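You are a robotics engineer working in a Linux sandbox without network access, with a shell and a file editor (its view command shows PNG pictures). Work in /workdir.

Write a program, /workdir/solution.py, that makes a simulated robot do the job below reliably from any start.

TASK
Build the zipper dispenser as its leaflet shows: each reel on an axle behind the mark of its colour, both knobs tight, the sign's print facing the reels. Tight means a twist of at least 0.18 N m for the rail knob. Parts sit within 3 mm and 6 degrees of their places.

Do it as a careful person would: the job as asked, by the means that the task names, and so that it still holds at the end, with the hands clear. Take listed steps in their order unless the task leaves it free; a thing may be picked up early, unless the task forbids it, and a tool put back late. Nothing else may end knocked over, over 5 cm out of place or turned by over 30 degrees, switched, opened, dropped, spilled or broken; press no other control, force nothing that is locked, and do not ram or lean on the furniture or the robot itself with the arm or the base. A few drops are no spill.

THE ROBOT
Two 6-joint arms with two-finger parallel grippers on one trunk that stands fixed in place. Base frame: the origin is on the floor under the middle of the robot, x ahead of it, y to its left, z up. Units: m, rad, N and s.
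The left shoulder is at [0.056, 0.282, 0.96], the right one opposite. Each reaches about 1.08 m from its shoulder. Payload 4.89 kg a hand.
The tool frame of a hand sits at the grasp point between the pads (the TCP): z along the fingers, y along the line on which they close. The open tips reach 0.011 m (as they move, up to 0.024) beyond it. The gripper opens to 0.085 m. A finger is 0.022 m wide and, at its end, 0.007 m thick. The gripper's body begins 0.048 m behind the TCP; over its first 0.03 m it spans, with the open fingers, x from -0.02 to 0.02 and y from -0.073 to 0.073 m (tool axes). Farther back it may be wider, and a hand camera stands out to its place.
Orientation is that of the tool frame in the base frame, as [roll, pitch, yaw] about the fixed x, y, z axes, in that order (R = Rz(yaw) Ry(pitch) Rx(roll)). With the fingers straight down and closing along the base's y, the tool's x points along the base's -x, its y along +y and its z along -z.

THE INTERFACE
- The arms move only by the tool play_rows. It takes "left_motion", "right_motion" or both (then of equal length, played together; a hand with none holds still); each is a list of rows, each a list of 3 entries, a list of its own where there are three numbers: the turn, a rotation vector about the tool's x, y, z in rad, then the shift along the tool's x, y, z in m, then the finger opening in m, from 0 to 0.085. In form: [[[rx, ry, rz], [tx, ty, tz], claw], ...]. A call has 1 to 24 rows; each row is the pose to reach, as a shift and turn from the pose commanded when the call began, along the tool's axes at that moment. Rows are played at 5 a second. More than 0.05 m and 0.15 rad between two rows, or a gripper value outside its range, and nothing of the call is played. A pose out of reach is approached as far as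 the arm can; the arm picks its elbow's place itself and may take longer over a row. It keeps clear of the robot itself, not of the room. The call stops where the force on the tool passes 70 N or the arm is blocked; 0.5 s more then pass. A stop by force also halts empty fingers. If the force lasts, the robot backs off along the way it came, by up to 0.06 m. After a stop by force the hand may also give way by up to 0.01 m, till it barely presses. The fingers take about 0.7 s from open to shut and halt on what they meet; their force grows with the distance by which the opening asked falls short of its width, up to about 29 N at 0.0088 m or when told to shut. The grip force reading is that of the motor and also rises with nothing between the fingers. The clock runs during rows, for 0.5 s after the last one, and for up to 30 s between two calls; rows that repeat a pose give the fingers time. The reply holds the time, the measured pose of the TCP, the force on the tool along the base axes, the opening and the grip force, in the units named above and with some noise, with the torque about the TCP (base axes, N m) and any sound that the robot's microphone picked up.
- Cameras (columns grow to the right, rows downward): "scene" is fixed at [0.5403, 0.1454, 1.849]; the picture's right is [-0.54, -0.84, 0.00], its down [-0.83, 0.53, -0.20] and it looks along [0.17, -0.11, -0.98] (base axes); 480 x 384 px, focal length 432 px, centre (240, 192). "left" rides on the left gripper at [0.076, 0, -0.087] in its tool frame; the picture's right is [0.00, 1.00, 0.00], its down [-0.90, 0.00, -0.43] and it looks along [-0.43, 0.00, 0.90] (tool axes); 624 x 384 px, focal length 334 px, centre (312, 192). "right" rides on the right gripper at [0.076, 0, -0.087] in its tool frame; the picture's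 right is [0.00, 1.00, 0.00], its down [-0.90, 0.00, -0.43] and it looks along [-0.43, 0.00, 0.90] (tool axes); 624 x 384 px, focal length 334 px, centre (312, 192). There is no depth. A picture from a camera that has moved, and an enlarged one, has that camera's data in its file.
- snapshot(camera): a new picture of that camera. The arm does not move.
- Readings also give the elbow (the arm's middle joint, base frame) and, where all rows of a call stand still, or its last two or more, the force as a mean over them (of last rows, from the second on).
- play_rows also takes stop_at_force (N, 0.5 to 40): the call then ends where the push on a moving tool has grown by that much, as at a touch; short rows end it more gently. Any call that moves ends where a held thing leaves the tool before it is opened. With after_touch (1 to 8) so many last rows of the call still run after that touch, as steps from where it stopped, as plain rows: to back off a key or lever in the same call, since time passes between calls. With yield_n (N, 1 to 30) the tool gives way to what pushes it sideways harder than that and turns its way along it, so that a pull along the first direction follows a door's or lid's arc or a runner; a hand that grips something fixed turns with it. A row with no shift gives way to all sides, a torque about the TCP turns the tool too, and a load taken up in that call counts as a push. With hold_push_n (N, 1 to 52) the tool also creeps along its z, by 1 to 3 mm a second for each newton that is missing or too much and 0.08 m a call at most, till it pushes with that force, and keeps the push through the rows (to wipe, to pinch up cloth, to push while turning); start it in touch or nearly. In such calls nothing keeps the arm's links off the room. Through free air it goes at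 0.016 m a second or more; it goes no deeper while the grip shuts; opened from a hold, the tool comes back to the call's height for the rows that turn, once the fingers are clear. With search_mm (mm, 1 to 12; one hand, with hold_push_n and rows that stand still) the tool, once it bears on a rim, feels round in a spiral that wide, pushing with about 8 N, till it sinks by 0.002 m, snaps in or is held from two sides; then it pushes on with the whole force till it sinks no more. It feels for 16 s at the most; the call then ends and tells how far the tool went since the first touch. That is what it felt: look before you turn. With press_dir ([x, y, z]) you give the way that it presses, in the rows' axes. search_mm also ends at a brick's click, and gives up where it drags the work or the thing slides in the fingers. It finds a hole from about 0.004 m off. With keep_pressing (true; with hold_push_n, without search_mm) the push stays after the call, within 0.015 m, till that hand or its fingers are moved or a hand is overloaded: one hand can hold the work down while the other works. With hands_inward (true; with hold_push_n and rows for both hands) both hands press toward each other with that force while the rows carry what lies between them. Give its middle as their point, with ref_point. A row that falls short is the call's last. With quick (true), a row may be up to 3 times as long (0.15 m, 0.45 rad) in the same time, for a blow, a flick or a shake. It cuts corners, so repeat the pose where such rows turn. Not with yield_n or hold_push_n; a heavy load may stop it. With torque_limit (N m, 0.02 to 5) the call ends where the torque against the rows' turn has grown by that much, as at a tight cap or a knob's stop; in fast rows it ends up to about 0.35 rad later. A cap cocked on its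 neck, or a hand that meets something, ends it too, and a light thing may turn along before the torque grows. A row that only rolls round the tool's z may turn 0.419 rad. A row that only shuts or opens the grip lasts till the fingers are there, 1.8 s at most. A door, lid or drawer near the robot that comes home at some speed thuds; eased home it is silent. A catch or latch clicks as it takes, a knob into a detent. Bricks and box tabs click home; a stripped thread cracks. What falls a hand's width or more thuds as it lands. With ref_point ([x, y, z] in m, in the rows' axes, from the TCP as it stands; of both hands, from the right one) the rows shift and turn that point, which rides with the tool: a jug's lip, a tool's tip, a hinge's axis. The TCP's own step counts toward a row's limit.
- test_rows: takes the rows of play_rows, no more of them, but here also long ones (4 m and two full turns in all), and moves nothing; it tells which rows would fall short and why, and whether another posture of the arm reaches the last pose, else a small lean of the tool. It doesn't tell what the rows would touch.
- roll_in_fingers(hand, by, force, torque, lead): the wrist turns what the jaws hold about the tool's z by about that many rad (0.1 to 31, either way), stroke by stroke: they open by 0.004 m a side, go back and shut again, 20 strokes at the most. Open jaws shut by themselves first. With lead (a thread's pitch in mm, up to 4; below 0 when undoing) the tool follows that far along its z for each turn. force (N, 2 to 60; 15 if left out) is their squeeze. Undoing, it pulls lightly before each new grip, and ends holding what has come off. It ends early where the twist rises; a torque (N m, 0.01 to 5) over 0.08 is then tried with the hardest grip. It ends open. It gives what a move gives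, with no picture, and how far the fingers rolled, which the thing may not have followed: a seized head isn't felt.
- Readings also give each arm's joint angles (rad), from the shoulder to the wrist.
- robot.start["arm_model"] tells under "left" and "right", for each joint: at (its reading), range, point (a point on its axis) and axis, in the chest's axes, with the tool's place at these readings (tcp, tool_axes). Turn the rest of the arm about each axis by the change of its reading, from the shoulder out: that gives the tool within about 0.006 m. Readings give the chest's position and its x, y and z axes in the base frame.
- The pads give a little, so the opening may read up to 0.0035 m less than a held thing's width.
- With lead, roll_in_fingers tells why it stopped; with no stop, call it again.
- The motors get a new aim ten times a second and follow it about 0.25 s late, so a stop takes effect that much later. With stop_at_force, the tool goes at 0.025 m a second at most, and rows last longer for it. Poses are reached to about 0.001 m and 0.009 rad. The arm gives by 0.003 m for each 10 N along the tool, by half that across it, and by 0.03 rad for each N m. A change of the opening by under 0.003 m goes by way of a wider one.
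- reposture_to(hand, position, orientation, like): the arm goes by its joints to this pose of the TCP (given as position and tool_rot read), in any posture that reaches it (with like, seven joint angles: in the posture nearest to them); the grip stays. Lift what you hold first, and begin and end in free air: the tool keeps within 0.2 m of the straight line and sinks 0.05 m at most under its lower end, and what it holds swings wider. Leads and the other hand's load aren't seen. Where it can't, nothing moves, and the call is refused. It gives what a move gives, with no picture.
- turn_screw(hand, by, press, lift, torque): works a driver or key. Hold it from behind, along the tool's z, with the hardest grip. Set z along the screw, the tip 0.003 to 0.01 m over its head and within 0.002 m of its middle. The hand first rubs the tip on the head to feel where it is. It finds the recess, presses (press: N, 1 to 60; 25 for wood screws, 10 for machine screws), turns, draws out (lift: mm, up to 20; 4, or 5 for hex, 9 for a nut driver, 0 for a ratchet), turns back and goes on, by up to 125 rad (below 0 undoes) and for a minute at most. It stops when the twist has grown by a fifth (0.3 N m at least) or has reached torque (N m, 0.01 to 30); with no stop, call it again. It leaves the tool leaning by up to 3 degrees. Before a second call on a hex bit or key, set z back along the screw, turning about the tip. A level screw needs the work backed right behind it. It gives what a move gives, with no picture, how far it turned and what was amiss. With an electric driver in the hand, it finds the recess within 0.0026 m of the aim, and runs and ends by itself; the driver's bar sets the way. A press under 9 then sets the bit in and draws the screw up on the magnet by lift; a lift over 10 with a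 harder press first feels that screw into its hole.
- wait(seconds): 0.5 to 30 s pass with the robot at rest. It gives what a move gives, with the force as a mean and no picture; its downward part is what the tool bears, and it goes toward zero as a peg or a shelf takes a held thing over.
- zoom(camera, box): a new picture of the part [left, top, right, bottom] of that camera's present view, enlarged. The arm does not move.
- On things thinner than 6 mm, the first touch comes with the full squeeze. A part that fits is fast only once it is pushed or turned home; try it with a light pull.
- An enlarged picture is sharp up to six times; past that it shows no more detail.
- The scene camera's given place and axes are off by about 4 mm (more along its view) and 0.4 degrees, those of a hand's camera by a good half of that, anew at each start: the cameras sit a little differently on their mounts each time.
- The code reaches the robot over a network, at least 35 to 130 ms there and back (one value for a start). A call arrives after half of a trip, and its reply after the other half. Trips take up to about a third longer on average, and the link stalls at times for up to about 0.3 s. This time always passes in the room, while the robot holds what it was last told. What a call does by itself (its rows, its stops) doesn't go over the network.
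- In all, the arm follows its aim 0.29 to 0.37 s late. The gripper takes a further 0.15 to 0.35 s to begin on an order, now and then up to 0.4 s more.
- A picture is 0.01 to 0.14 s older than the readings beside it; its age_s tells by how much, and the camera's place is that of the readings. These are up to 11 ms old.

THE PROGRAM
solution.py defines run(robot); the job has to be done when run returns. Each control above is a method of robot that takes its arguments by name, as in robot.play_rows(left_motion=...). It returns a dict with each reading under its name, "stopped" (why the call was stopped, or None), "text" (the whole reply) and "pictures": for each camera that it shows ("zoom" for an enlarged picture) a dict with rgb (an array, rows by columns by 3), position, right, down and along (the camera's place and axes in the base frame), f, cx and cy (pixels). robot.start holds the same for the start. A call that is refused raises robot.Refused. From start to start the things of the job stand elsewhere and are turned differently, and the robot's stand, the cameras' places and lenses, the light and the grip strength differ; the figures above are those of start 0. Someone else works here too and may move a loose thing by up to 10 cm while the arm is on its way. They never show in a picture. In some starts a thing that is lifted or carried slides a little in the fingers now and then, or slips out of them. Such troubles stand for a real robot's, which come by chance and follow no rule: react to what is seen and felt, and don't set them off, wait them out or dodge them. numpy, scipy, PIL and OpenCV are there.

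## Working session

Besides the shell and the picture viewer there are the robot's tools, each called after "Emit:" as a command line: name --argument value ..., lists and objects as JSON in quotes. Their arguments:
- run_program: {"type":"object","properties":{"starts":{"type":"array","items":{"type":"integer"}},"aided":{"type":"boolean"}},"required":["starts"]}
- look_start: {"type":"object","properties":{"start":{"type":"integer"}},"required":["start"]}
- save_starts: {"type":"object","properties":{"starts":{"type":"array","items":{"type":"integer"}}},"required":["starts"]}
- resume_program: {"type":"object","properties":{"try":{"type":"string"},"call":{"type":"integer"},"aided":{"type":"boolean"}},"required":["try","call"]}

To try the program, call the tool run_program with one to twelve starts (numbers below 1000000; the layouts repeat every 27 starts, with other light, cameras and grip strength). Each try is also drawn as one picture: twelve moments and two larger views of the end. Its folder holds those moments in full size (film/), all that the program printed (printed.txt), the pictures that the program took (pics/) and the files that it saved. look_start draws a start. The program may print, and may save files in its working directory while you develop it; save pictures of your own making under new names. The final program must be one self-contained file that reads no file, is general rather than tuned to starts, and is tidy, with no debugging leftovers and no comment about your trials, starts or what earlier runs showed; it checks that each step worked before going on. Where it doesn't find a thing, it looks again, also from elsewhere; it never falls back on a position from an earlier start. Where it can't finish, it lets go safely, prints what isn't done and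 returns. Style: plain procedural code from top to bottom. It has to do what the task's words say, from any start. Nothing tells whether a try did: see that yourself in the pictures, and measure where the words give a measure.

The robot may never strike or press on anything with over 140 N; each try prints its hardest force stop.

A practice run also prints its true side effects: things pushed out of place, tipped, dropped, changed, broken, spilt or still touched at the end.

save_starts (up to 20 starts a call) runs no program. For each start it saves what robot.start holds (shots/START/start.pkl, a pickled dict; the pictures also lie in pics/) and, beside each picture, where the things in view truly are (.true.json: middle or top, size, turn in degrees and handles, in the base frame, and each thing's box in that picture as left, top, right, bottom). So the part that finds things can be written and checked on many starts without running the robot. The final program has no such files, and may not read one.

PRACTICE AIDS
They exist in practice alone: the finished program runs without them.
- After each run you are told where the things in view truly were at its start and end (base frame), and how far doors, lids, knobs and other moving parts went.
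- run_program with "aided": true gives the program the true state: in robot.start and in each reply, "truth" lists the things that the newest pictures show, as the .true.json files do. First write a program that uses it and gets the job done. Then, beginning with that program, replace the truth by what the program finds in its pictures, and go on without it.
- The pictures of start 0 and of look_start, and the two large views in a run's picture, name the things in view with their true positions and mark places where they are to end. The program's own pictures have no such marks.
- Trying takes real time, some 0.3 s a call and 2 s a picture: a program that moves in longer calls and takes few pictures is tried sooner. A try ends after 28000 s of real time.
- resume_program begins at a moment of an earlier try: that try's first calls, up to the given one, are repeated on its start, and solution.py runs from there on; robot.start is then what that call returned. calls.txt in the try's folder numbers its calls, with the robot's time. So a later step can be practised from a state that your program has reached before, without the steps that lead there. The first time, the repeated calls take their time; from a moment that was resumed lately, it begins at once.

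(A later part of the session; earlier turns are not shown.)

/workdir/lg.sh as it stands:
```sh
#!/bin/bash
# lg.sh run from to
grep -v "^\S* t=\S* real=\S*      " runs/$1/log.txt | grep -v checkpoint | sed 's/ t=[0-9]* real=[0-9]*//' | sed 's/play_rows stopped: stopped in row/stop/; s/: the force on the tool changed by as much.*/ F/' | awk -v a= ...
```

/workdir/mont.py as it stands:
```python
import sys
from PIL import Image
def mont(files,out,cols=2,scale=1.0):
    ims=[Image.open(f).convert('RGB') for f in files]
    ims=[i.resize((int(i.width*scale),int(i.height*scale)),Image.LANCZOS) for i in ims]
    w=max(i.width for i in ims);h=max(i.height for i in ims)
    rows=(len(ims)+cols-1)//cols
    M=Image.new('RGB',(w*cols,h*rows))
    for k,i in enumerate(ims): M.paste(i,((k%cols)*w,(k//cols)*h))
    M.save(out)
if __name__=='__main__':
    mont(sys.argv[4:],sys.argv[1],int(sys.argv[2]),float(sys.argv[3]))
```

View /tmp/a.png

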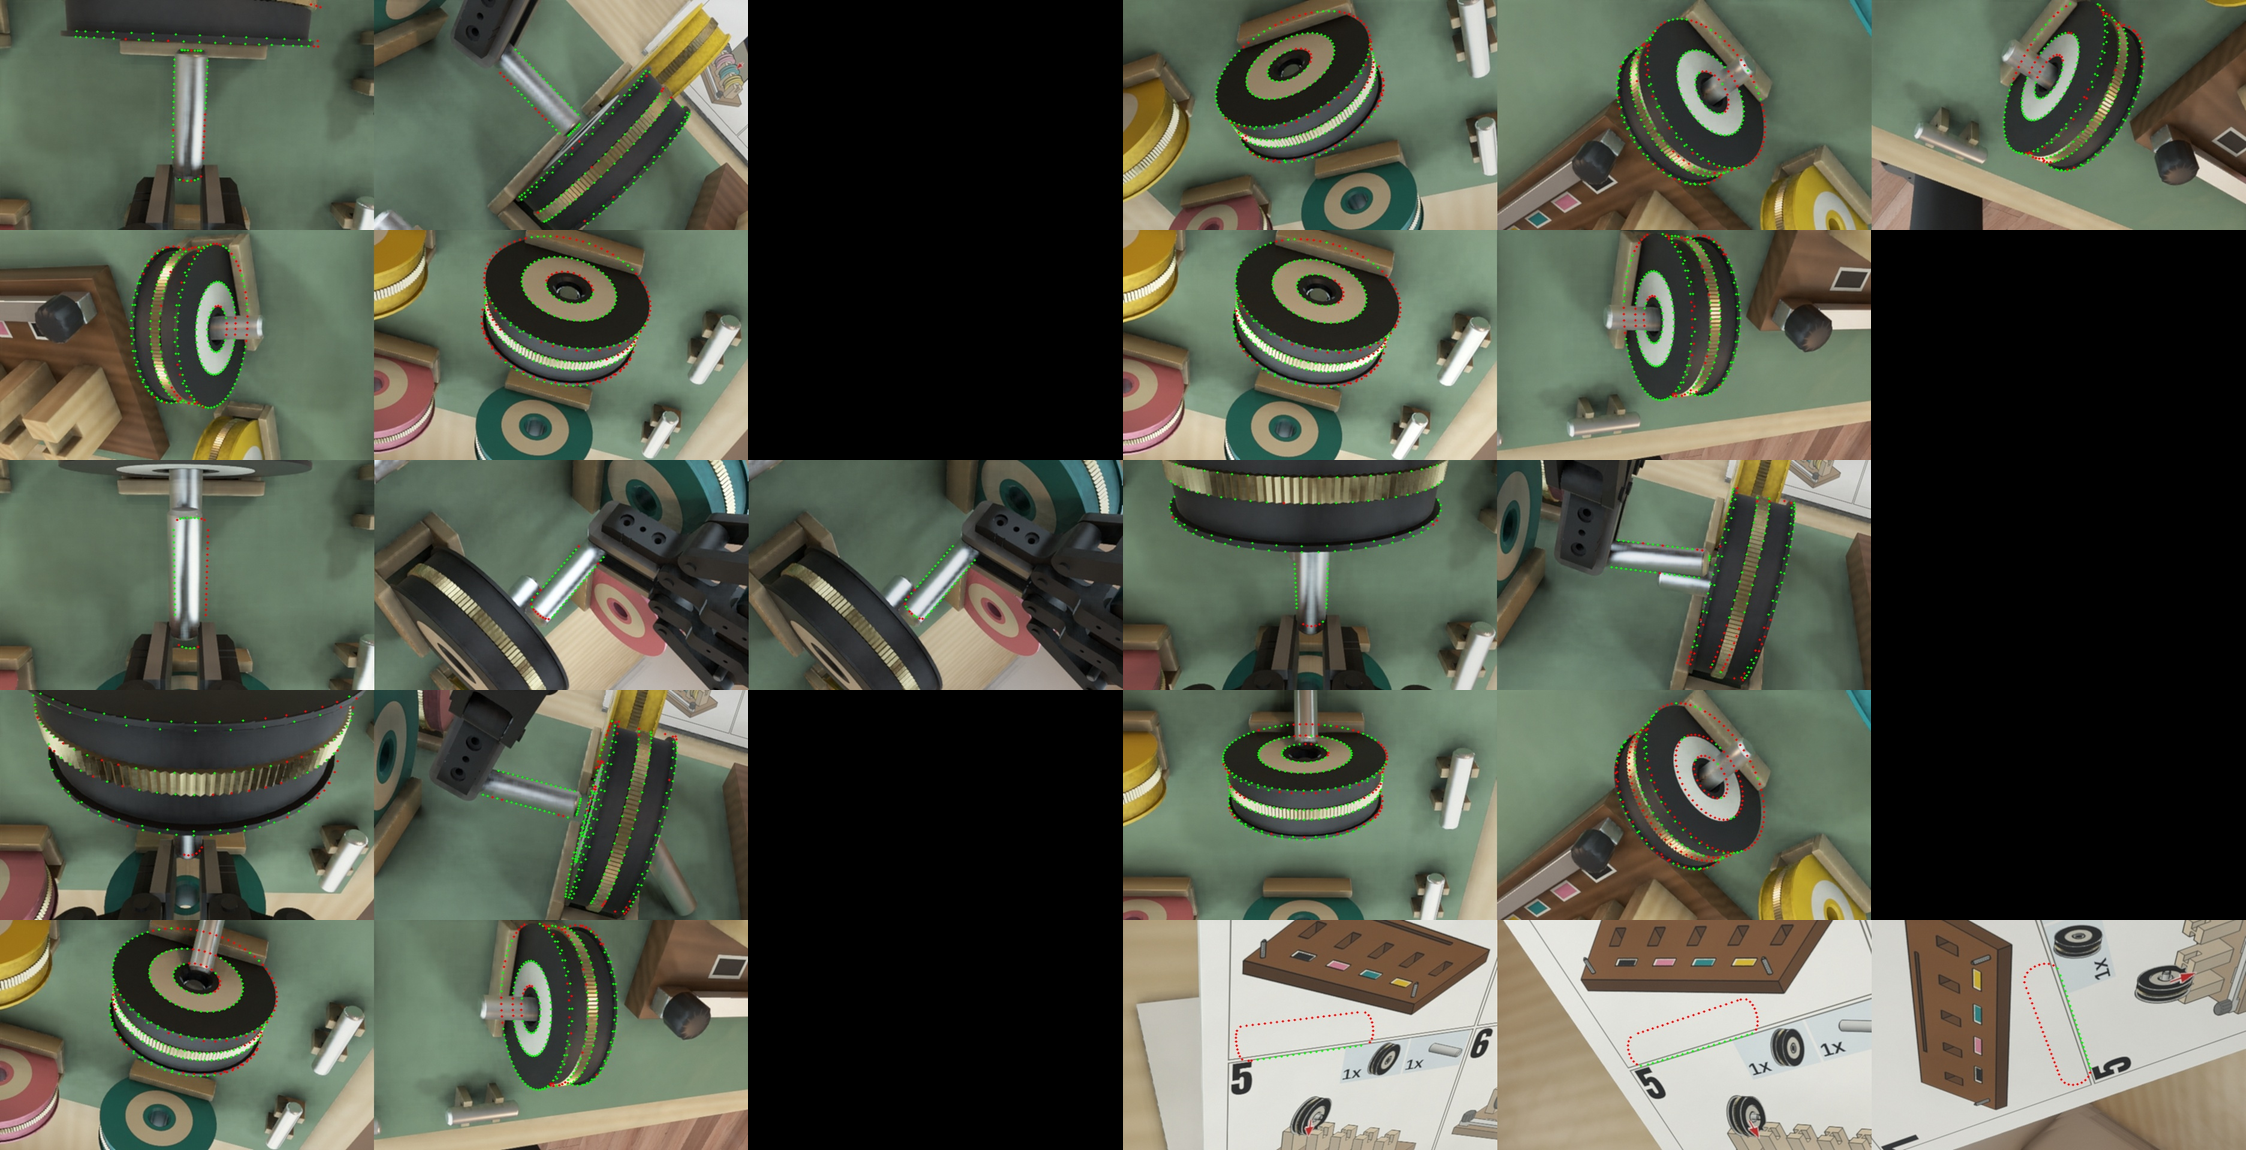

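```bash
cd /workdir && cat src/p2_vision.py
```

```text
# ---------------------------------------------------------------- pictures

TONE_STEP = 1 / 104


def tones_of(rgb):
    """A smoothed picture on a logarithmic scale."""
    tones = cv2.GaussianBlur(np.log(rgb / np.float32(25) + 1), (0, 0), 0.7)
    return np.round(tones / TONE_STEP).astype(np.uint8)


def make_view(picture, camera, blockers=(), opening=None):
    """A picture with its camera's pose and the solids that block its sight."""
    axes = np.c_[picture["right"], picture["down"], picture["along"]]
    given = pose(Rotation.from_matrix(axes).as_matrix(), picture["position"])
    f, rgb = picture["f"], np.asarray(picture["rgb"])
    return {"camera": camera, "given": given, "pose": given @ STATE["mount"][camera], "rgb": rgb,
            "K": np.array([[f, 0, picture["cx"] - 0.5], [0, f, picture["cy"] - 0.5], [0, 0, 1]]),
            "tones": tones_of(rgb), "blockers": list(blockers), "opening": opening, "slack": 0.6 * MM}


def project(view, points):
    p = (points - view["pose"][:3, 3]) @ view["pose"][:3, :3] @ view["K"].T
    return p[..., :2] / np.maximum(p[..., 2:], 1e-3)


def in_picture(view, pixels, border=3):
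    size = np.array(view["rgb"].shape[1::-1])
    return np.all((pixels > border) & (pixels < size - 1 - border), -1)


def sample(image, pixels):
    flat = np.clip(pixels, -9, 9999).astype(np.float32).reshape(-1, pixels.shape[-2], 2)
    values = cv2.remap(image, flat, None, cv2.INTER_LINEAR, borderMode=cv2.BORDER_REPLICATE)
    return values.reshape(pixels.shape[:-1] + image.shape[2:])


def colour_at(views, points, others=()):
    """The median colour of points over the views that show them, white being 1."""
    found = [np.zeros((0, 3))]
    for view in views:
        pixels = project(view, points)
        free = np.isinf(first_hit(view["blockers"] + list(others), points, view["pose"][:3, 3]))
        colours = sample(view["rgb"], pixels) / STATE["white"][view["camera"]]
        found.append(colours[free & in_picture(view, pixels)])
    found = np.vstack(found)
    return np.median(found, 0) if len(found) else np.full(3, np.nan)


def hue(colour):
    return np.nan_to_num((colour + 0.03) / (colour + 0.03).sum(), nan=1 / 3)


# ------------------------------------------------------------ edge fitting

def visible_edges(part, view, others):
    """The points and directions of a part's edges that a view should show."""
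    T, edges, eye = part["pose"], model_of(part)["edges"], view["pose"][:3, 3]
    points, rounding = place(T, edges[:, :3]), edges[:, 12:]
    along, normal1, normal2 = (edges[:, i:i + 3] @ T[:3, :3].T for i in (3, 6, 9))
    sight, outward = unit(eye - points), normal1 + normal2
    front1, front2 = (normal1 * sight).sum(1) > 0.05, (normal2 * sight).sum(1) > 0.05
    grazing = unit(np.cross(along, sight))
    grazing[(grazing * outward).sum(1) < 0] *= -1
    points = points + rounding * np.where((front1 & front2)[:, None], unit(outward), grazing)
    seen = (front1 | front2 | ~outward.any(1)) & (np.abs((along * sight).sum(1)) < 0.97)
    seen &= in_picture(view, project(view, points), 5) & ~(front1 & front2 & (rounding[:, 0] > 1.2 * MM))
    points, along = points[seen], along[seen]
    seen = np.isinf(first_hit(solids_of(part), points, eye, -0.45 * MM))
    seen &= np.isinf(first_hit(view["blockers"] + list(others), points, eye, 1.5 * MM))
    return points[seen], along[seen]


def match_edges(part, view, reach, others=()):
    """Looks across each edge for a step in tone, up to reach (m) from it.

    Gives the points, each one's miss (m), how the miss changes as the point
    moves, the size of a pixel there, and how clear a step was found (0 to 1).
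    """
    points, along = visible_edges(part, view, others)
    if not len(points):
        return points, np.zeros(0), points, np.zeros(0), np.zeros(0)
    pixels = project(view, points)
    tangent = unit(project(view, points + along * MM) - pixels)
    normal = tangent[:, ::-1] * (1, -1)
    pixel = (points - view["pose"][:3, 3]) @ view["pose"][:3, 2] / view["K"][0, 0]
    span = max(2.0, reach / np.median(pixel))
    steps = np.arange(-np.ceil(span) - 1.5, np.ceil(span) + 1.6, 0.5)
    line = pixels[:, None] + normal[:, None] * steps[:, None]
    strips = sample(view["tones"], line + np.arange(-2, 3)[:, None, None, None] * tangent[:, None])
    strips = strips * np.float32(TONE_STEP)
    profile = strips.mean(0)
    slope = np.linalg.norm(profile[:, 2:] - profile[:, :-2], axis=-1)
    sideways = np.linalg.norm(strips[4] - strips[0], axis=-1)[:, 2:-2] / 4
    before, here, after, steps = slope[:, :-2], slope[:, 1:-1], slope[:, 2:], steps[2:-2]
    peaks = (here >= before) & (here > after) & (here > 0.018) & (sideways < 0.6 * here)
    worth = peaks * np.sqrt(np.minimum(here, 0.3)) * np.exp(-(steps / span) ** 2)
    at = np.arange(len(points)), worth.argmax(1)
    bend = np.minimum(before[at] - 2 * here[at] + after[at], -1e-6)
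    miss = (steps[at[1]] + np.clip(0.25 * (before[at] - after[at]) / bend, -0.5, 0.5)) * pixel
    rate = np.stack([((project(view, points + 1e-5 * e) - pixels) * normal).sum(1)
                     for e in np.eye(3)], 1) / 1e-5 * pixel[:, None]
    return points, miss, rate, pixel, (worth[at] > 0) * np.clip(20 * here[at] - 0.1, 0, 1)


def edge_equations(part, view, reach, others, about):
    """Weighted rows that tie a small motion of the part to its edges' misses."""
    points, miss, rate, pixel, clear = match_edges(part, view, reach, others)
    rows, found = np.c_[rate, np.cross(points - about, rate)], clear > 0
    noise = np.hypot(0.5 * pixel, 0.2 * MM)
    return rows[found], miss[found], noise[found], np.maximum(reach / 2.5, noise[found] * 0.7)


def solve_edges(rows, miss, noise, tolerance, stiffness, pull):
    """The robust least-squares step, with a spring toward the first guess."""
    step = np.zeros(rows.shape[1])
    for _ in range(4):
        weight = 0.3 / noise ** 2 / (1 + ((miss - rows @ step) / tolerance) ** 2) ** 2
        weighted = rows.T * weight
        step = np.linalg.solve(weighted @ rows + stiffness, weighted @ miss + stiffness @ pull)
    return step


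def fit(part, views, reach=3 * MM, others=(), slack=(0.01,) * 3 + (0.2,) * 3, axes=np.eye(4), guess=None):
    """The part moved so that its edges lie on those in the views, beginning at a guessed pose.

    slack tells how far it may shift along and turn about the given axes.
    Each view's camera may shift too, by a slack of its own.  The result's
    support is the share of the shown edge samples that the views bear out.
    """
    first, slid = part, np.zeros((len(views), 3))
    part = dict(part, pose=part["pose"] if guess is None else guess)
    spin = np.kron(np.eye(2), axes[:3, :3])
    stiffness = np.diag(np.repeat([1, 1] + [view["slack"] for view in views], 3) ** -2.0)
    stiffness[:6, :6] = spin @ np.diag(1 / np.square(slack)) @ spin.T
    shifted = views
    for r in np.maximum(reach * np.array([1, 1, 0.7, 0.5, 0.35, 0.25, 0.1]), 0.6 * MM):
        about, equations = middle_of(part), []
        for own, view in zip(np.eye(len(views)), shifted):
            rows, *rest = edge_equations(part, view, r, others, about)
            equations.append([np.c_[rows, np.kron(-own, rows[:, :3])]] + rest)
        pull = np.r_[middle_of(first) - about, turn_vector(first["pose"] @ inv(part["pose"])), -slid.ravel()]
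        step = solve_edges(*map(np.concatenate, zip(*equations)), stiffness, pull)
        part["pose"], slid = nudged(part["pose"], step[:6], about), slid + step[6:].reshape(-1, 3)
        shifted = [dict(view, pose=shift(by) @ view["pose"]) for view, by in zip(views, slid)]
    matching = np.concatenate([matching_edges(part, view, others) for view in shifted])
    strain = np.mean([(by @ by) / view["slack"] ** 2 for view, by in zip(views, slid)])
    return dict(part, shown=len(matching), support=matching.sum() / (len(matching) + 10) - 0.02 * strain)


def matching_edges(part, view, others):
    """How well a view bears out each of a part's visible edge samples."""
    _, miss, _, pixel, clear = match_edges(part, view, 1.2 * MM, others)
    return clear * (np.abs(miss) < np.hypot(0.7 * pixel, 0.35 * MM))


def improve(part, views, others, good, tries):
    """Betters a poor fit by swinging it about edges that match and sliding it along them."""
    chance, corners = np.random.default_rng(0), skin(MODELS[part["kind"]]["solids"], 1.0)
    for count in range(tries):
        view = views[count % len(views)]
        lines = np.hstack(visible_edges(part, view, others))[matching_edges(part, view, others) > 0.5]
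        if part["support"] < good and len(lines):
            point, along = chance.choice(lines).reshape(2, 3)
            radius = np.linalg.norm(np.cross(place(part["pose"], corners) - point, along), axis=1).max()
            step = np.outer(chance.normal(size=2) * (0.005, 0.015 / radius), along).ravel()
            tried = fit(dict(part, pose=nudged(part["pose"], step, point)), views, 4 * MM, others)
            part = max(part, tried, key=lambda p: p["support"])
    return part


def refit(part, views, others, slack, axes=None, good=0.6):
    """The best fit near a part's pose, with wider guesses where the first is poor."""
    axes = shift(middle_of(part)) if axes is None else axes
    if part["kind"] == "knob":
        slack = np.minimum(slack, (1, 1, 1, 0.004, 0.004, 0.004))
    best = fit(part, views, 2.5 * MM, others, slack, axes)
    for step in np.random.default_rng(0).normal(size=(30, 2, 3)) * np.reshape(slack, (2, 3)):
        if best["support"] < good:
            guess = nudged(part["pose"], (step @ axes[:3, :3].T).ravel(), axes[:3, 3])
            tried = fit(part, views, 2.5 * MM, others, slack, axes, guess)
            best = tried if tried["support"] > best["support"] + 0.03 else best
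    return best


def edge_nearness(view, reach):
    """For twelve directions, how near each pixel lies to an edge that runs that way."""
    gx, gy = (cv2.Sobel(view["tones"], cv2.CV_32F, *order) for order in ((1, 0), (0, 1)))
    across = np.arctan2(2 * (gx * gy).sum(-1), (gx * gx - gy * gy).sum(-1)) / 2
    edges = cv2.Canny(view["tones"], 12, 24, L2gradient=True) > 0
    away = [ndimage.distance_transform_edt(~edges | (np.abs(np.cos(across - way)) > 0.25))
            for way in np.arange(12) * np.pi / 12]
    return np.exp(-(np.array(away, np.float32) / reach) ** 2)


def scan(part, views, others, poses, shifts):
    """For each of these poses of a part, the shift at which its edges best meet those in the views.

    Gives the shifted poses, the likeliest first.
    """
    total, count = np.zeros((len(poses), len(shifts))), np.full((len(poses), 1), 30)
    for view in views:
        nearness = edge_nearness(view, 1.5 * MM * view["K"][0, 0] / distance(view["pose"], part["pose"]))
        for n, T in enumerate(poses):
            points, along = visible_edges(dict(part, pose=T), view, others)
            du, dv = (project(view, points + along * MM) - project(view, points)).T
            ways = np.round(np.arctan2(dv, du) * 12 / np.pi).astype(int) % 12
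            pixels = project(view, points + shifts[:, None])
            inside = in_picture(view, pixels)
            u, v = np.moveaxis(np.round(pixels * inside[..., None]).astype(int), -1, 0)
            total[n] += (nearness[ways, v, u] * inside).sum(1)
            count[n] += len(points)
    return [shift(shifts[total[n].argmax()]) @ poses[n] for n in np.argsort(-(total / count).max(1))]


def on_anchor(view, anchor, others):
    """A view with its camera's pose set by what it shows of a part that stands still."""
    seen = fit(anchor, [dict(view, slack=0.1 * MM)], 2.5 * MM, others, (0.001,) * 3 + (0.003,) * 3)
    if seen["support"] < 0.45:
        return dict(view, correction=np.eye(4), support=seen["support"], slack=1 * MM)
    correction = anchor["pose"] @ inv(seen["pose"])
    return dict(view, pose=correction @ view["pose"], correction=correction, support=seen["support"],
                slack=0.2 * MM if seen["support"] > 0.6 else 0.6 * MM)


def calibrate(views, reaches):
    """Fits the base's pose and both hand cameras' mounts to views of the base."""
    base = STATE["base"]
    stiffness = np.diag(1 / np.square([0.05] * 3 + [0.002, 0.002, 0.2] + ([0.002] * 3 + [0.003] * 3) * 2))
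    for reach in reaches:
        about, equations = base["pose"][:3, 3], []
        for view in views:
            rows, *rest = edge_equations(base, view, reach, (), about)
            wide, R = np.c_[rows, np.zeros((len(rows), 12))], view["pose"][:3, :3]
            moment = rows[:, 3:] + np.cross(about - view["pose"][:3, 3], rows[:, :3])
            column = 6 + 6 * HANDS.index(view["camera"])
            wide[:, column:column + 6] = -np.c_[rows[:, :3] @ R, moment @ R]
            equations.append([wide] + rest)
        pull = np.r_[np.zeros(3), np.cross(base["pose"][:3, 2], EZ), np.concatenate(
            [-np.r_[STATE["mount"][h][:3, 3], turn_vector(STATE["mount"][h])] for h in HANDS])]
        rows, miss, noise, tolerance = map(np.concatenate, zip(*equations))
        step = solve_edges(rows, miss, 6 * noise, 1.5 * tolerance, stiffness, pull)
        base["pose"] = nudged(base["pose"], step[:6], about)
        for hand, own in zip(HANDS, step[6:].reshape(2, 6)):
            STATE["mount"][hand] = STATE["mount"][hand] @ shift(own[:3]) @ turn(own[3:])
        for view in views:
            view["pose"] = view["given"] @ STATE["mount"][view["camera"]]
    border = np.array([np.add(m, (sx * 7, y, 0)) for m in MARKS for sx in (1, -1) for y in (-8, 0, 8)])
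    for hand in HANDS:
        own = [view for view in views if view["camera"] == hand and view["K"][0, 0] > 400]
        STATE["white"][hand] = STATE["white"][hand] * colour_at(own, place(base["pose"], border * MM))
    return np.concatenate([matching_edges(base, view, ()) for view in views]).mean()


def search_base(views):
    """A rough pose of the base: where the views look most like a drawing of it."""
    cell, size, origin = 0.004, 85, np.array([0.3, -0.8])
    x, y = (np.indices((size * 4, size * 4)) - size * 2 + 0.5) * cell / 4 / MM
    drawing = np.where((np.abs(x) < 81) & (np.abs(y) < 145), 0.3, 0.4)
    for places, half_x, half_y, tone in ((MORTISES, 18, 7, 0.0), ([SIGN_SLOT], 3, 80, 0.0),
                                         (MARKS, 8, 15, 0.9), (MARKS, 5.5, 12.5, 0.5)):
        for px, py, _ in places:
            drawing[(np.abs(x - px) < half_x) & (np.abs(y - py) < half_y)] = tone
    drawing = cv2.resize(drawing.astype(np.float32), (size, size), interpolation=cv2.INTER_AREA)
    drawing -= cv2.GaussianBlur(drawing, (0, 0), 4)
    grid = np.moveaxis(np.indices((250, 400)), 0, -1) * cell + origin
    best = (-1, None)
    for z in np.arange(0.70, 0.86, 0.01):
        points = np.dstack([grid, np.full(grid.shape[:2], z)])
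        total, count = 0, 0
        for view in views:
            pixels = project(view, points)
            tones = sample(cv2.GaussianBlur(view["tones"].mean(2) * TONE_STEP, (0, 0), 0.8), pixels)
< truncated lines 275-303 >
...1, 21), np.uint8))


def stereo_depths(a, b):
    """A view straight down from a with the depths that it shares with b (0: none)."""
    eye, f, size = a["pose"][:3, 3], 334.0, (960, 700)
    baseline = distance(a["pose"], b["pose"])
    x = (b["pose"][:3, 3] - eye) / baseline
    y = unit(np.cross(-EZ, x))
    down = {"pose": pose(np.c_[x, y, np.cross(x, y)], eye),
            "K": np.array([[f, 0, size[0] / 2 + 70], [0, f, size[1] / 2], [0, 0, 1]])}
    least = f * baseline / (eye[2] + 0.1)
    images, masks = [], []
    for view, slide in ((a, 0), (b, least)):
        K = down["K"] + slide * np.outer(EX, EZ)
        warp = K @ down["pose"][:3, :3].T @ view["pose"][:3, :3] @ inv(view["K"])
        images.append(cv2.warpPerspective(view["rgb"], warp, size, flags=cv2.INTER_CUBIC,
                                          borderMode=cv2.BORDER_REPLICATE))
        masks.append(cv2.warpPerspective(clear_mask(view), warp, size, flags=cv2.INTER_NEAREST))
    matcher = cv2.StereoSGBM_create(0, 176, 5, P1=300, P2=2000, disp12MaxDiff=1, preFilterCap=15,
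                                    uniquenessRatio=10, speckleWindowSize=60, speckleRange=1,
                                    mode=cv2.STEREO_SGBM_MODE_SGBM_3WAY)
    disparity = matcher.compute(*images) / np.float32(16)
    row, column = np.indices(disparity.shape)
    shared = masks[0] & masks[1][row, np.clip(column - disparity, 0, size[0] - 1).astype(int)]
    depths = f * baseline / (disparity + least)
    valid = (disparity > 0) & (shared > 0)
    left, top, width, height = cv2.boundingRect(valid.astype(np.uint8))
    depths = np.where(valid, depths, 0)[top:top + height, left:left + width]
    down["depths"] = np.pad(depths, 1).astype(np.float16)
    down["K"][:2, 2] -= left - 1, top - 1
    return down


def cell_points(heights):
    """The middles of the map's cells, at these heights."""
    xy = (np.moveaxis(np.indices(heights.shape), 0, -1) + 0.5) * CELL + STATE["corner"][:2]
    return np.dstack([xy, heights])


def cells_of(points):
    index = np.floor((points[..., :2] - STATE["corner"][:2]) / CELL).astype(int)
    return np.clip(index[..., 0], 0, MAP_CELLS[0] - 1), np.clip(index[..., 1], 0, MAP_CELLS[1] - 1)


def surface_points(pairs):
    """The places where the pairs' depths gather."""
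    votes = np.zeros(MAP_CELLS, np.uint8)
    for pair in pairs:
        row, column = np.nonzero(pair["depths"])
        rays = np.c_[column, row, np.ones(len(row))] @ inv(pair["K"]).T
        points = place(pair["pose"], rays * pair["depths"][row, column, None])
        index = np.floor((points - STATE["corner"]) / CELL).astype(int)
        votes[tuple(index[np.all((index >= 0) & (index < MAP_CELLS), 1)].T)] += 1
    found = []
    for i in range(1, MAP_CELLS[0] - 1):
        sheet = ndimage.correlate(votes[i - 1:i + 2].sum(0, np.float32), [[1, 2, 1]] * 3)
        j, k = np.nonzero(((sheet >= 10) & (sheet >= ndimage.maximum_filter1d(sheet, 5, 1)))[:, 1:-1])
        below, at, above = (sheet[j, k + n] for n in range(3))
        level = k + 1 + 0.5 * (below - above) / np.minimum(below - 2 * at + above, -1)
        found.append(np.c_[np.full(len(j), i), j, level])
    return STATE["corner"] + (np.vstack(found) + 0.5) * CELL


def stereo_heights(views):
    """The height of the top surface in each cell; NaN where none was seen."""
    pairs = [stereo_depths(a, b) for a, b in itertools.combinations(views, 2)
             if a["camera"] == b["camera"] and 0.06 < distance(a["pose"], b["pose"]) < 0.13]
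    points = surface_points(pairs)
    # A surface counts where more pairs see it than see through it.
    seen, through = np.zeros((2, len(points)))
    for pair in pairs:
        last = np.array(pair["depths"].shape[::-1]) - 1
        column, row = np.clip(project(pair, points) + 0.5, 0, last).astype(int).T
        beyond = pair["depths"][row, column] - (points - pair["pose"][:3, 3]) @ pair["pose"][:3, 2]
        seen += np.abs(beyond) < 4 * MM
        through += beyond > 8 * MM
    points = points[(seen >= 2) & (seen > 0.7 * through)]
    heights = np.zeros(MAP_CELLS[:2], np.float32)
    np.maximum.at(heights, cells_of(points), points[:, 2])
    return np.where(ndimage.binary_opening(heights > 0, np.ones((2, 2))), heights, np.nan)


def map_colours(views, heights):
    """The colour of each cell, from the three views that stand most nearly over it."""
    points = cell_points(heights)
    away, colours = np.full((3,) + heights.shape, 9.0), np.zeros((3,) + points.shape, np.float32)
    for view in views:
        pixels = project(view, points)
        aside = np.linalg.norm(points[..., :2] - view["pose"][:2, 3], axis=-1)
        better = in_picture(view, pixels) & (sample(clear_mask(view), pixels) > 0) & (aside < away.max(0))
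        slot = (away[:, better].argmax(0), *np.nonzero(better))
        away[slot] = aside[better]
        colours[slot] = sample(view["rgb"], pixels)[better] / STATE["white"][view["camera"]]
    return np.median(colours, 0)


def disc(radius):
    cells = int(round(radius / CELL))
    return cv2.getStructuringElement(cv2.MORPH_ELLIPSE, (2 * cells + 1, 2 * cells + 1))


def filled(heights):
    """Heights with each gap taken from the nearest seen cell, and how far that is."""
    away, nearest = ndimage.distance_transform_edt(np.isnan(heights), return_indices=True)
    return heights[tuple(nearest)], away * CELL


def is_green(colours):
    r, g, b = np.moveaxis(colours, -1, 0)
    return (g > 1.1 * r) & (g > 1.08 * b) & (g > 0.18)


def hull_of(mask):
    hull = np.zeros(mask.shape, np.uint8)
    cv2.fillConvexPoly(hull, cv2.convexHull(cv2.findNonZero(mask.astype(np.uint8))), 1)
    return hull > 0


def make_map(views):
    """Heights and colours of the bench, with the tray and bench made flat."""
    seen = stereo_heights(views)
    base = STATE["base"]["pose"][:3, 3]
    tray = base[2] - BASE_HEIGHT * MM
    bench = np.median(seen[seen < tray - 3 * MM])
    heights, away = filled(seen)
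    heights = cv2.medianBlur(heights, 3)
    x, y, _ = np.moveaxis(cell_points(heights), -1, 0)
    top = ndimage.binary_opening(np.abs(seen - bench) < 4 * MM, disc(0.012))
    behind = x > base[0] + 0.1
    past_edge = ~hull_of(top) & ~behind & (away > 0)
    felt = is_green(map_colours(views, np.full_like(heights, tray)))
    heights = np.where(felt & (heights < tray + 0.03), np.minimum(heights, tray), heights)
    heights = np.where(past_edge, bench, np.maximum(heights, bench)).astype(np.float32)
    # What stands unseen at the back may be tall, and a wall may rise where the bench ends.
    unseen = np.where(behind, np.minimum(2.2 * np.maximum(away - 5 * MM, 0), bench + 0.3 - heights), 0)
    unseen[y > y[top].max() - 8 * MM] = 2.0
    return {"heights": heights, "unseen": unseen.astype(np.float32), "known": away < 3 * MM,
            "clutter": np.where((away == 0) | past_edge, heights, np.nan), "fringe": np.zeros_like(felt),
            "colours": map_colours(views, heights), "bench": bench, "tray": tray, "views": views}


# ----------------------------------------------------------- finding parts

def top_of(solids, xy):
    """The height of solids over points of the plane; -inf beside them."""
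    high = np.c_[xy, np.full(len(xy), 2.0)]
    return 2.0 - 4.0 * first_hit(solids, high, high - 4.0 * EZ)


def resting_turns(kind, odd):
    """The usual or the odd ways a part may lie, before it is turned about the vertical."""
    tilts, rolls = {
        "upright": (np.linspace(0, 180, 17), (0, 90)), "reel": ((0, 90), (0,)), "axle": ((90,), (0,)),
        "knob": ((0, 90), (0,)), "rail": ((0,), (0,)), "sign": ((0,), (0,))}[kind]
    if odd:
        aslant = range(15, 166, 15)
        tilts, rolls = {
            "upright": (aslant, (18, 36, 54, 72, 108, 126, 144, 162)), "rail": ((90, 180), (90,)),
            "sign": ((-90, -70, -30, 30, 70, 90), (90,))}.get(kind, (aslant, (0,)))
    return [turn(np.radians(tilt) * EX) @ turn(np.radians(roll) * EZ)
            for tilt, roll in itertools.product(tilts, rolls) if tilt or not roll]


def could_be(kind, colours):
    """The cells whose colour suits this kind of part."""
    r, g, b = np.moveaxis(colours, -1, 0)
    most, least = colours.max(-1), colours.min(-1)
    if kind == "upright":
        return (r > 1.04 * g) & (r > 1.25 * b)
    if kind == "knob":
        return (most < 0.42) & (most - least < 0.07)
    if kind in ("axle", "rail"):
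        return (most > 0.38) & (most - least < 0.2 * most) & ~is_green(colours)
    return ~is_green(colours) | (kind == "sign")


def stencil(kind, T):
    """Cell offsets under a turned part with its heights there, and the same round it."""
    solids = moved(T, MODELS[kind]["solids"])
    corners = skin(solids, 1.0)
    size = (np.abs(corners[:, :2]).max(0) / CELL).astype(int) + 7
    offsets = np.moveaxis(np.indices(2 * size + 1), 0, -1) - size
    top = top_of(solids, offsets.reshape(-1, 2) * CELL).reshape(offsets.shape[:2])
    away, nearest = ndimage.distance_transform_edt(np.isinf(top), return_indices=True)
    top = top[tuple(nearest)]
    under = (away == 0) & (top > cv2.dilate(top, np.ones((3, 3))) - 6 * MM)
    picks = []
    for mask, heights in ((under, top), ((away > 2.4) & (away < 3.6), top)):
        keep = np.random.default_rng(0).permutation(mask.sum())[:90]
        picks += [offsets[mask][keep], heights[mask][keep]]
    return picks + [corners[:, 2].min()]


def stencil_scores(kind, T, seeds, suits):
    """How well the turned part explains the map at each seed cell, and its height there."""
    heights, known = STATE["map"]["heights"], STATE["map"]["known"]
    under, top, around, rim, lowest = stencil(kind, T)
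    row = (MAP_CELLS[1], 1)
    under, around = (((seeds @ row)[:, None] + cells @ row) % heights.size for cells in (under, around))
    heights, known, suits = heights.ravel(), known.ravel(), suits.ravel()
    rest = heights[under] - top.astype(np.float32)
    z = np.sort(rest, 1)[:, len(top) // 2]
    tolerance = 4 * MM if kind == "upright" else 6 * MM
    fits = np.where(known[under], np.exp(-((rest - z[:, None]) / tolerance) ** 2), 0.5) * suits[under]
    apart = np.maximum((heights[around] < z[:, None] + rim - 7 * MM) | ~suits[around], 0.8 * ~known[around])
    return fits.mean(1) * apart.mean(1) * (z + lowest > STATE["map"]["bench"] - 7 * MM), z


def nearest_views(views, point, count):
    views = sorted(views, key=lambda view: np.linalg.norm(view["pose"][:2, 3] - point[:2]))[:3 * count]
    return [view for view in views if in_picture(view, project(view, point), 25)
            and np.isinf(first_hit(view["blockers"], point[None], view["pose"][:3, 3], 3 * MM)[0])][:count]


def guesses_for(kind, count, taken, odd):
    """The poses of a part that best explain the map, several for each likely place."""
    heights, suits = STATE["map"]["heights"], could_be(kind, STATE["map"]["colours"])
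    points = cell_points(heights)
    suits &= gap_to(taken, points) > 3 * MM
    least = {"reel": 0.018, "sign": 0.06}.get(kind, 0.007)
    raised = suits & (heights > STATE["map"]["bench"] + least) & STATE["map"]["known"]
    raised = ndimage.binary_opening(raised, np.ones((2, 2)))
    raised &= np.indices(raised.shape).sum(0) % 2 == 0
    seeds = np.argwhere(raised)
    seeds = seeds[seeds[:, 0] % 2 == 0] if kind in ("upright", "reel") else seeds
    centre = shift(-MODELS[kind]["solids"][0][0][:3, 3])
    step = {"rail": 2, "sign": 3}.get(kind, 10)
    best = []
    for rest in resting_turns(kind, odd):
        symmetric = MODELS[kind]["round"] and abs(rest[2, 2]) > 0.99
        for yaw in np.radians(np.arange(0, 1 if symmetric else 360 if kind == "upright" else 180, step)):
            T = turn(yaw * EZ) @ rest @ centre
            score, z = stencil_scores(kind, T, seeds, suits)
            for n in np.argsort(-score)[:40]:
                if score[n] > 0.25:
                    best.append((score[n], shift([*points[tuple(seeds[n])][:2], z[n]]) @ T))
    guesses, middles = [], np.zeros((0, 3))
    for score, T in sorted(best, key=lambda found: -found[0]):
        part = {"kind": kind, "pose": T, "likeness": score}
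        near = [guesses[n] for n in np.nonzero(np.linalg.norm(middles - middle_of(part), axis=1) < 0.03)[0]]
        if len(near) < 8 and (not near or score > 0.6 * near[0]["likeness"]) and not any(
                np.all(np.less(offness(part, g["pose"]), (6 * MM, 0.3))) for g in near):
            guesses.append(part)
            middles = np.vstack([middles, middle_of(part)])
        if len(guesses) >= 12 * count:
            break
    return guesses


def offness(part, target):
    """By how far and by what angle a part is off a pose, its symmetry aside."""
    model = MODELS[part["kind"]]
    same = target @ np.array(model["same"])
    if model["round"]:
        angles = np.arccos(np.clip(same[:, :3, 2] @ part["pose"][:3, 2], -1, 1))
    else:
        angles = angle(same, part["pose"])
    return distance(target, part["pose"]), angles.min()


def at_any_heading(part, views, others):
    """The best fit of a part that may be turned any way about the vertical, near its place."""
    poses = [nudged(part["pose"], np.r_[0, 0, 0, a * EZ], middle_of(part)) for a in np.radians(range(0, 360, 5))]
    shifts = np.array([(x, y, 0) for x in range(-24, 25, 2) for y in range(-24, 25, 2)]) * MM
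    fits = [fit(dict(part, pose=T), views, 4 * MM, others) for T in scan(part, views[:4], others, poses, shifts)[:5]]
    return max(fits, key=lambda p: p["support"])


def search_parts(kind, count, others, odd):
    """Up to count parts of a kind in the map, apart from the known others."""
    taken = [solid for part in others for solid in solids_of(part)]
    fitted, rescanned = [], []
    for guess in guesses_for(kind, count, taken, odd):
        guess["views"] = nearest_views(STATE["map"]["views"], middle_of(guess), 8)
        if guess["views"]:
            fitted.append(fit(guess, guess["views"], 4 * MM, taken, (0.004,) * 3 + (0.1,) * 3))
    # On a plain ground the map blurs a part's outline, and only the edges in the views tell its heading.
    for part in fitted:
        settled = rescanned + [rival for rival in fitted if rival["support"] > 0.5]
        if part["likeness"] > 0.45 and all(np.linalg.norm(middle_of(p) - middle_of(part)) > 0.04 for p in settled):
            rescanned += [part, at_any_heading(part, part["views"], taken)]
    # A part may stand in one of the holes in the base's slab.
    found, filled_up = [], [solid for part in others for solid in solids_of(part)[part["kind"] == "base":]]
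    for part in sorted(fitted + rescanned[1::2], key=lambda p: -p["support"] - 0.3 * p["likeness"]):
        inside = place(part["pose"], 0.8 * skin(MODELS[kind]["solids"], 0.01))
        if len(found) < count and (gap_to(filled_up, inside) < 2 * MM).mean() < 0.08:
            found.append(improve(part, part["views"], taken, 0.6, 30) if part["likeness"] > 0.6 else part)
            filled_up += solids_of(found[-1])
    return found
```

```bash
cd /workdir/runs/027_start15 && python3 ../../mont.py /tmp/a.png 2 0.45 o0916_inspect*.jpg o1600_insp*.jpg o1621_insp*.jpg o1889_insp*.jpg ../027_start16/o1244_inspect*.jpg ../027_start16/o124?_take_hold* ../027_start10/o12[56]?_take_hold_axle* ../027_start10/o0700*; cd ../..; ./lg.sh 027_start10 1240 1280 170 | grep -v "wander\|plan_move"
```

```text
[1241]  refit follow base sup 0.84 moved [ 0.4  0.6 -0. ] [ 0.  -0.  -0.1]
[1241]  refit is_seated reel sup 0.88 moved [-0.9 -0.2 -0.4] [ 0.1 -0.  -0. ] l 0.86 [-0.2 -0.6 -0.1] r 0.80 [-0.5 -0.7  0.4]
[1241] ===== fit_reel ((-42, -28, 0),)
[1250] inspect True reel [744.2 418.4 791.3] tilt 89.9 yaw -0.0 sup 0.90 cpu 1.0
[1256] inspect True axle [651.5 411.  767. ] tilt 89.7 yaw 0.1 sup 0.88 cpu 0.8
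[1256] plan left cost 0.99 w 12  z pick [  0.   16.9 -98.6] z place [  0.   17.2 -98.5] tcp in part [ -0.  -18.8  32.3] to [744.2 418.4 791.3] skew 0
[1260]  refit take_hold axle sup 0.79 moved [ 0.2  0.8 -0.2] [ 0.  -0.  -0.1]
[1265]   let go left
[1265] TROUBLE the fingers missed the axle
[1265] ===== clear_hands ()
[1273] inspect True axle [651.5 411.2 767.2] tilt 90.0 yaw -179.9 sup 0.72 cpu 1.6
[1273] ===== fit_reel ((-42, -28, 0),)
[1279] inspect True reel [744.  418.2 791.3] tilt 90.1 yaw -0.0 sup 0.89 cpu 0.8
[1279]   axle_in NoneTraceback (most recent call last):
  File "/workdir/runs/027_start15/../../mont.py", line 12, in <module>
    mont(sys.argv[4:],sys.argv[1],int(sys.argv[2]),float(sys.argv[3]))
    ~~~~^^^^^^^^^^^^^^^^^^^^^^^^^^^^^^^^^^^^^^^^^^^^^^^^^^^^^^^^^^^^^^
  File "/workdir/runs/027_start15/../../mont.py", line 4, in mont
    ims=[Image.open(f).convert('RGB') for f in files]
         ~~~~~~~~~~^^^
    fp = builtins.open(filename, "rb")
FileNotFoundError: [Errno 2] No such file or directory: '../027_start10/o0700*'
```

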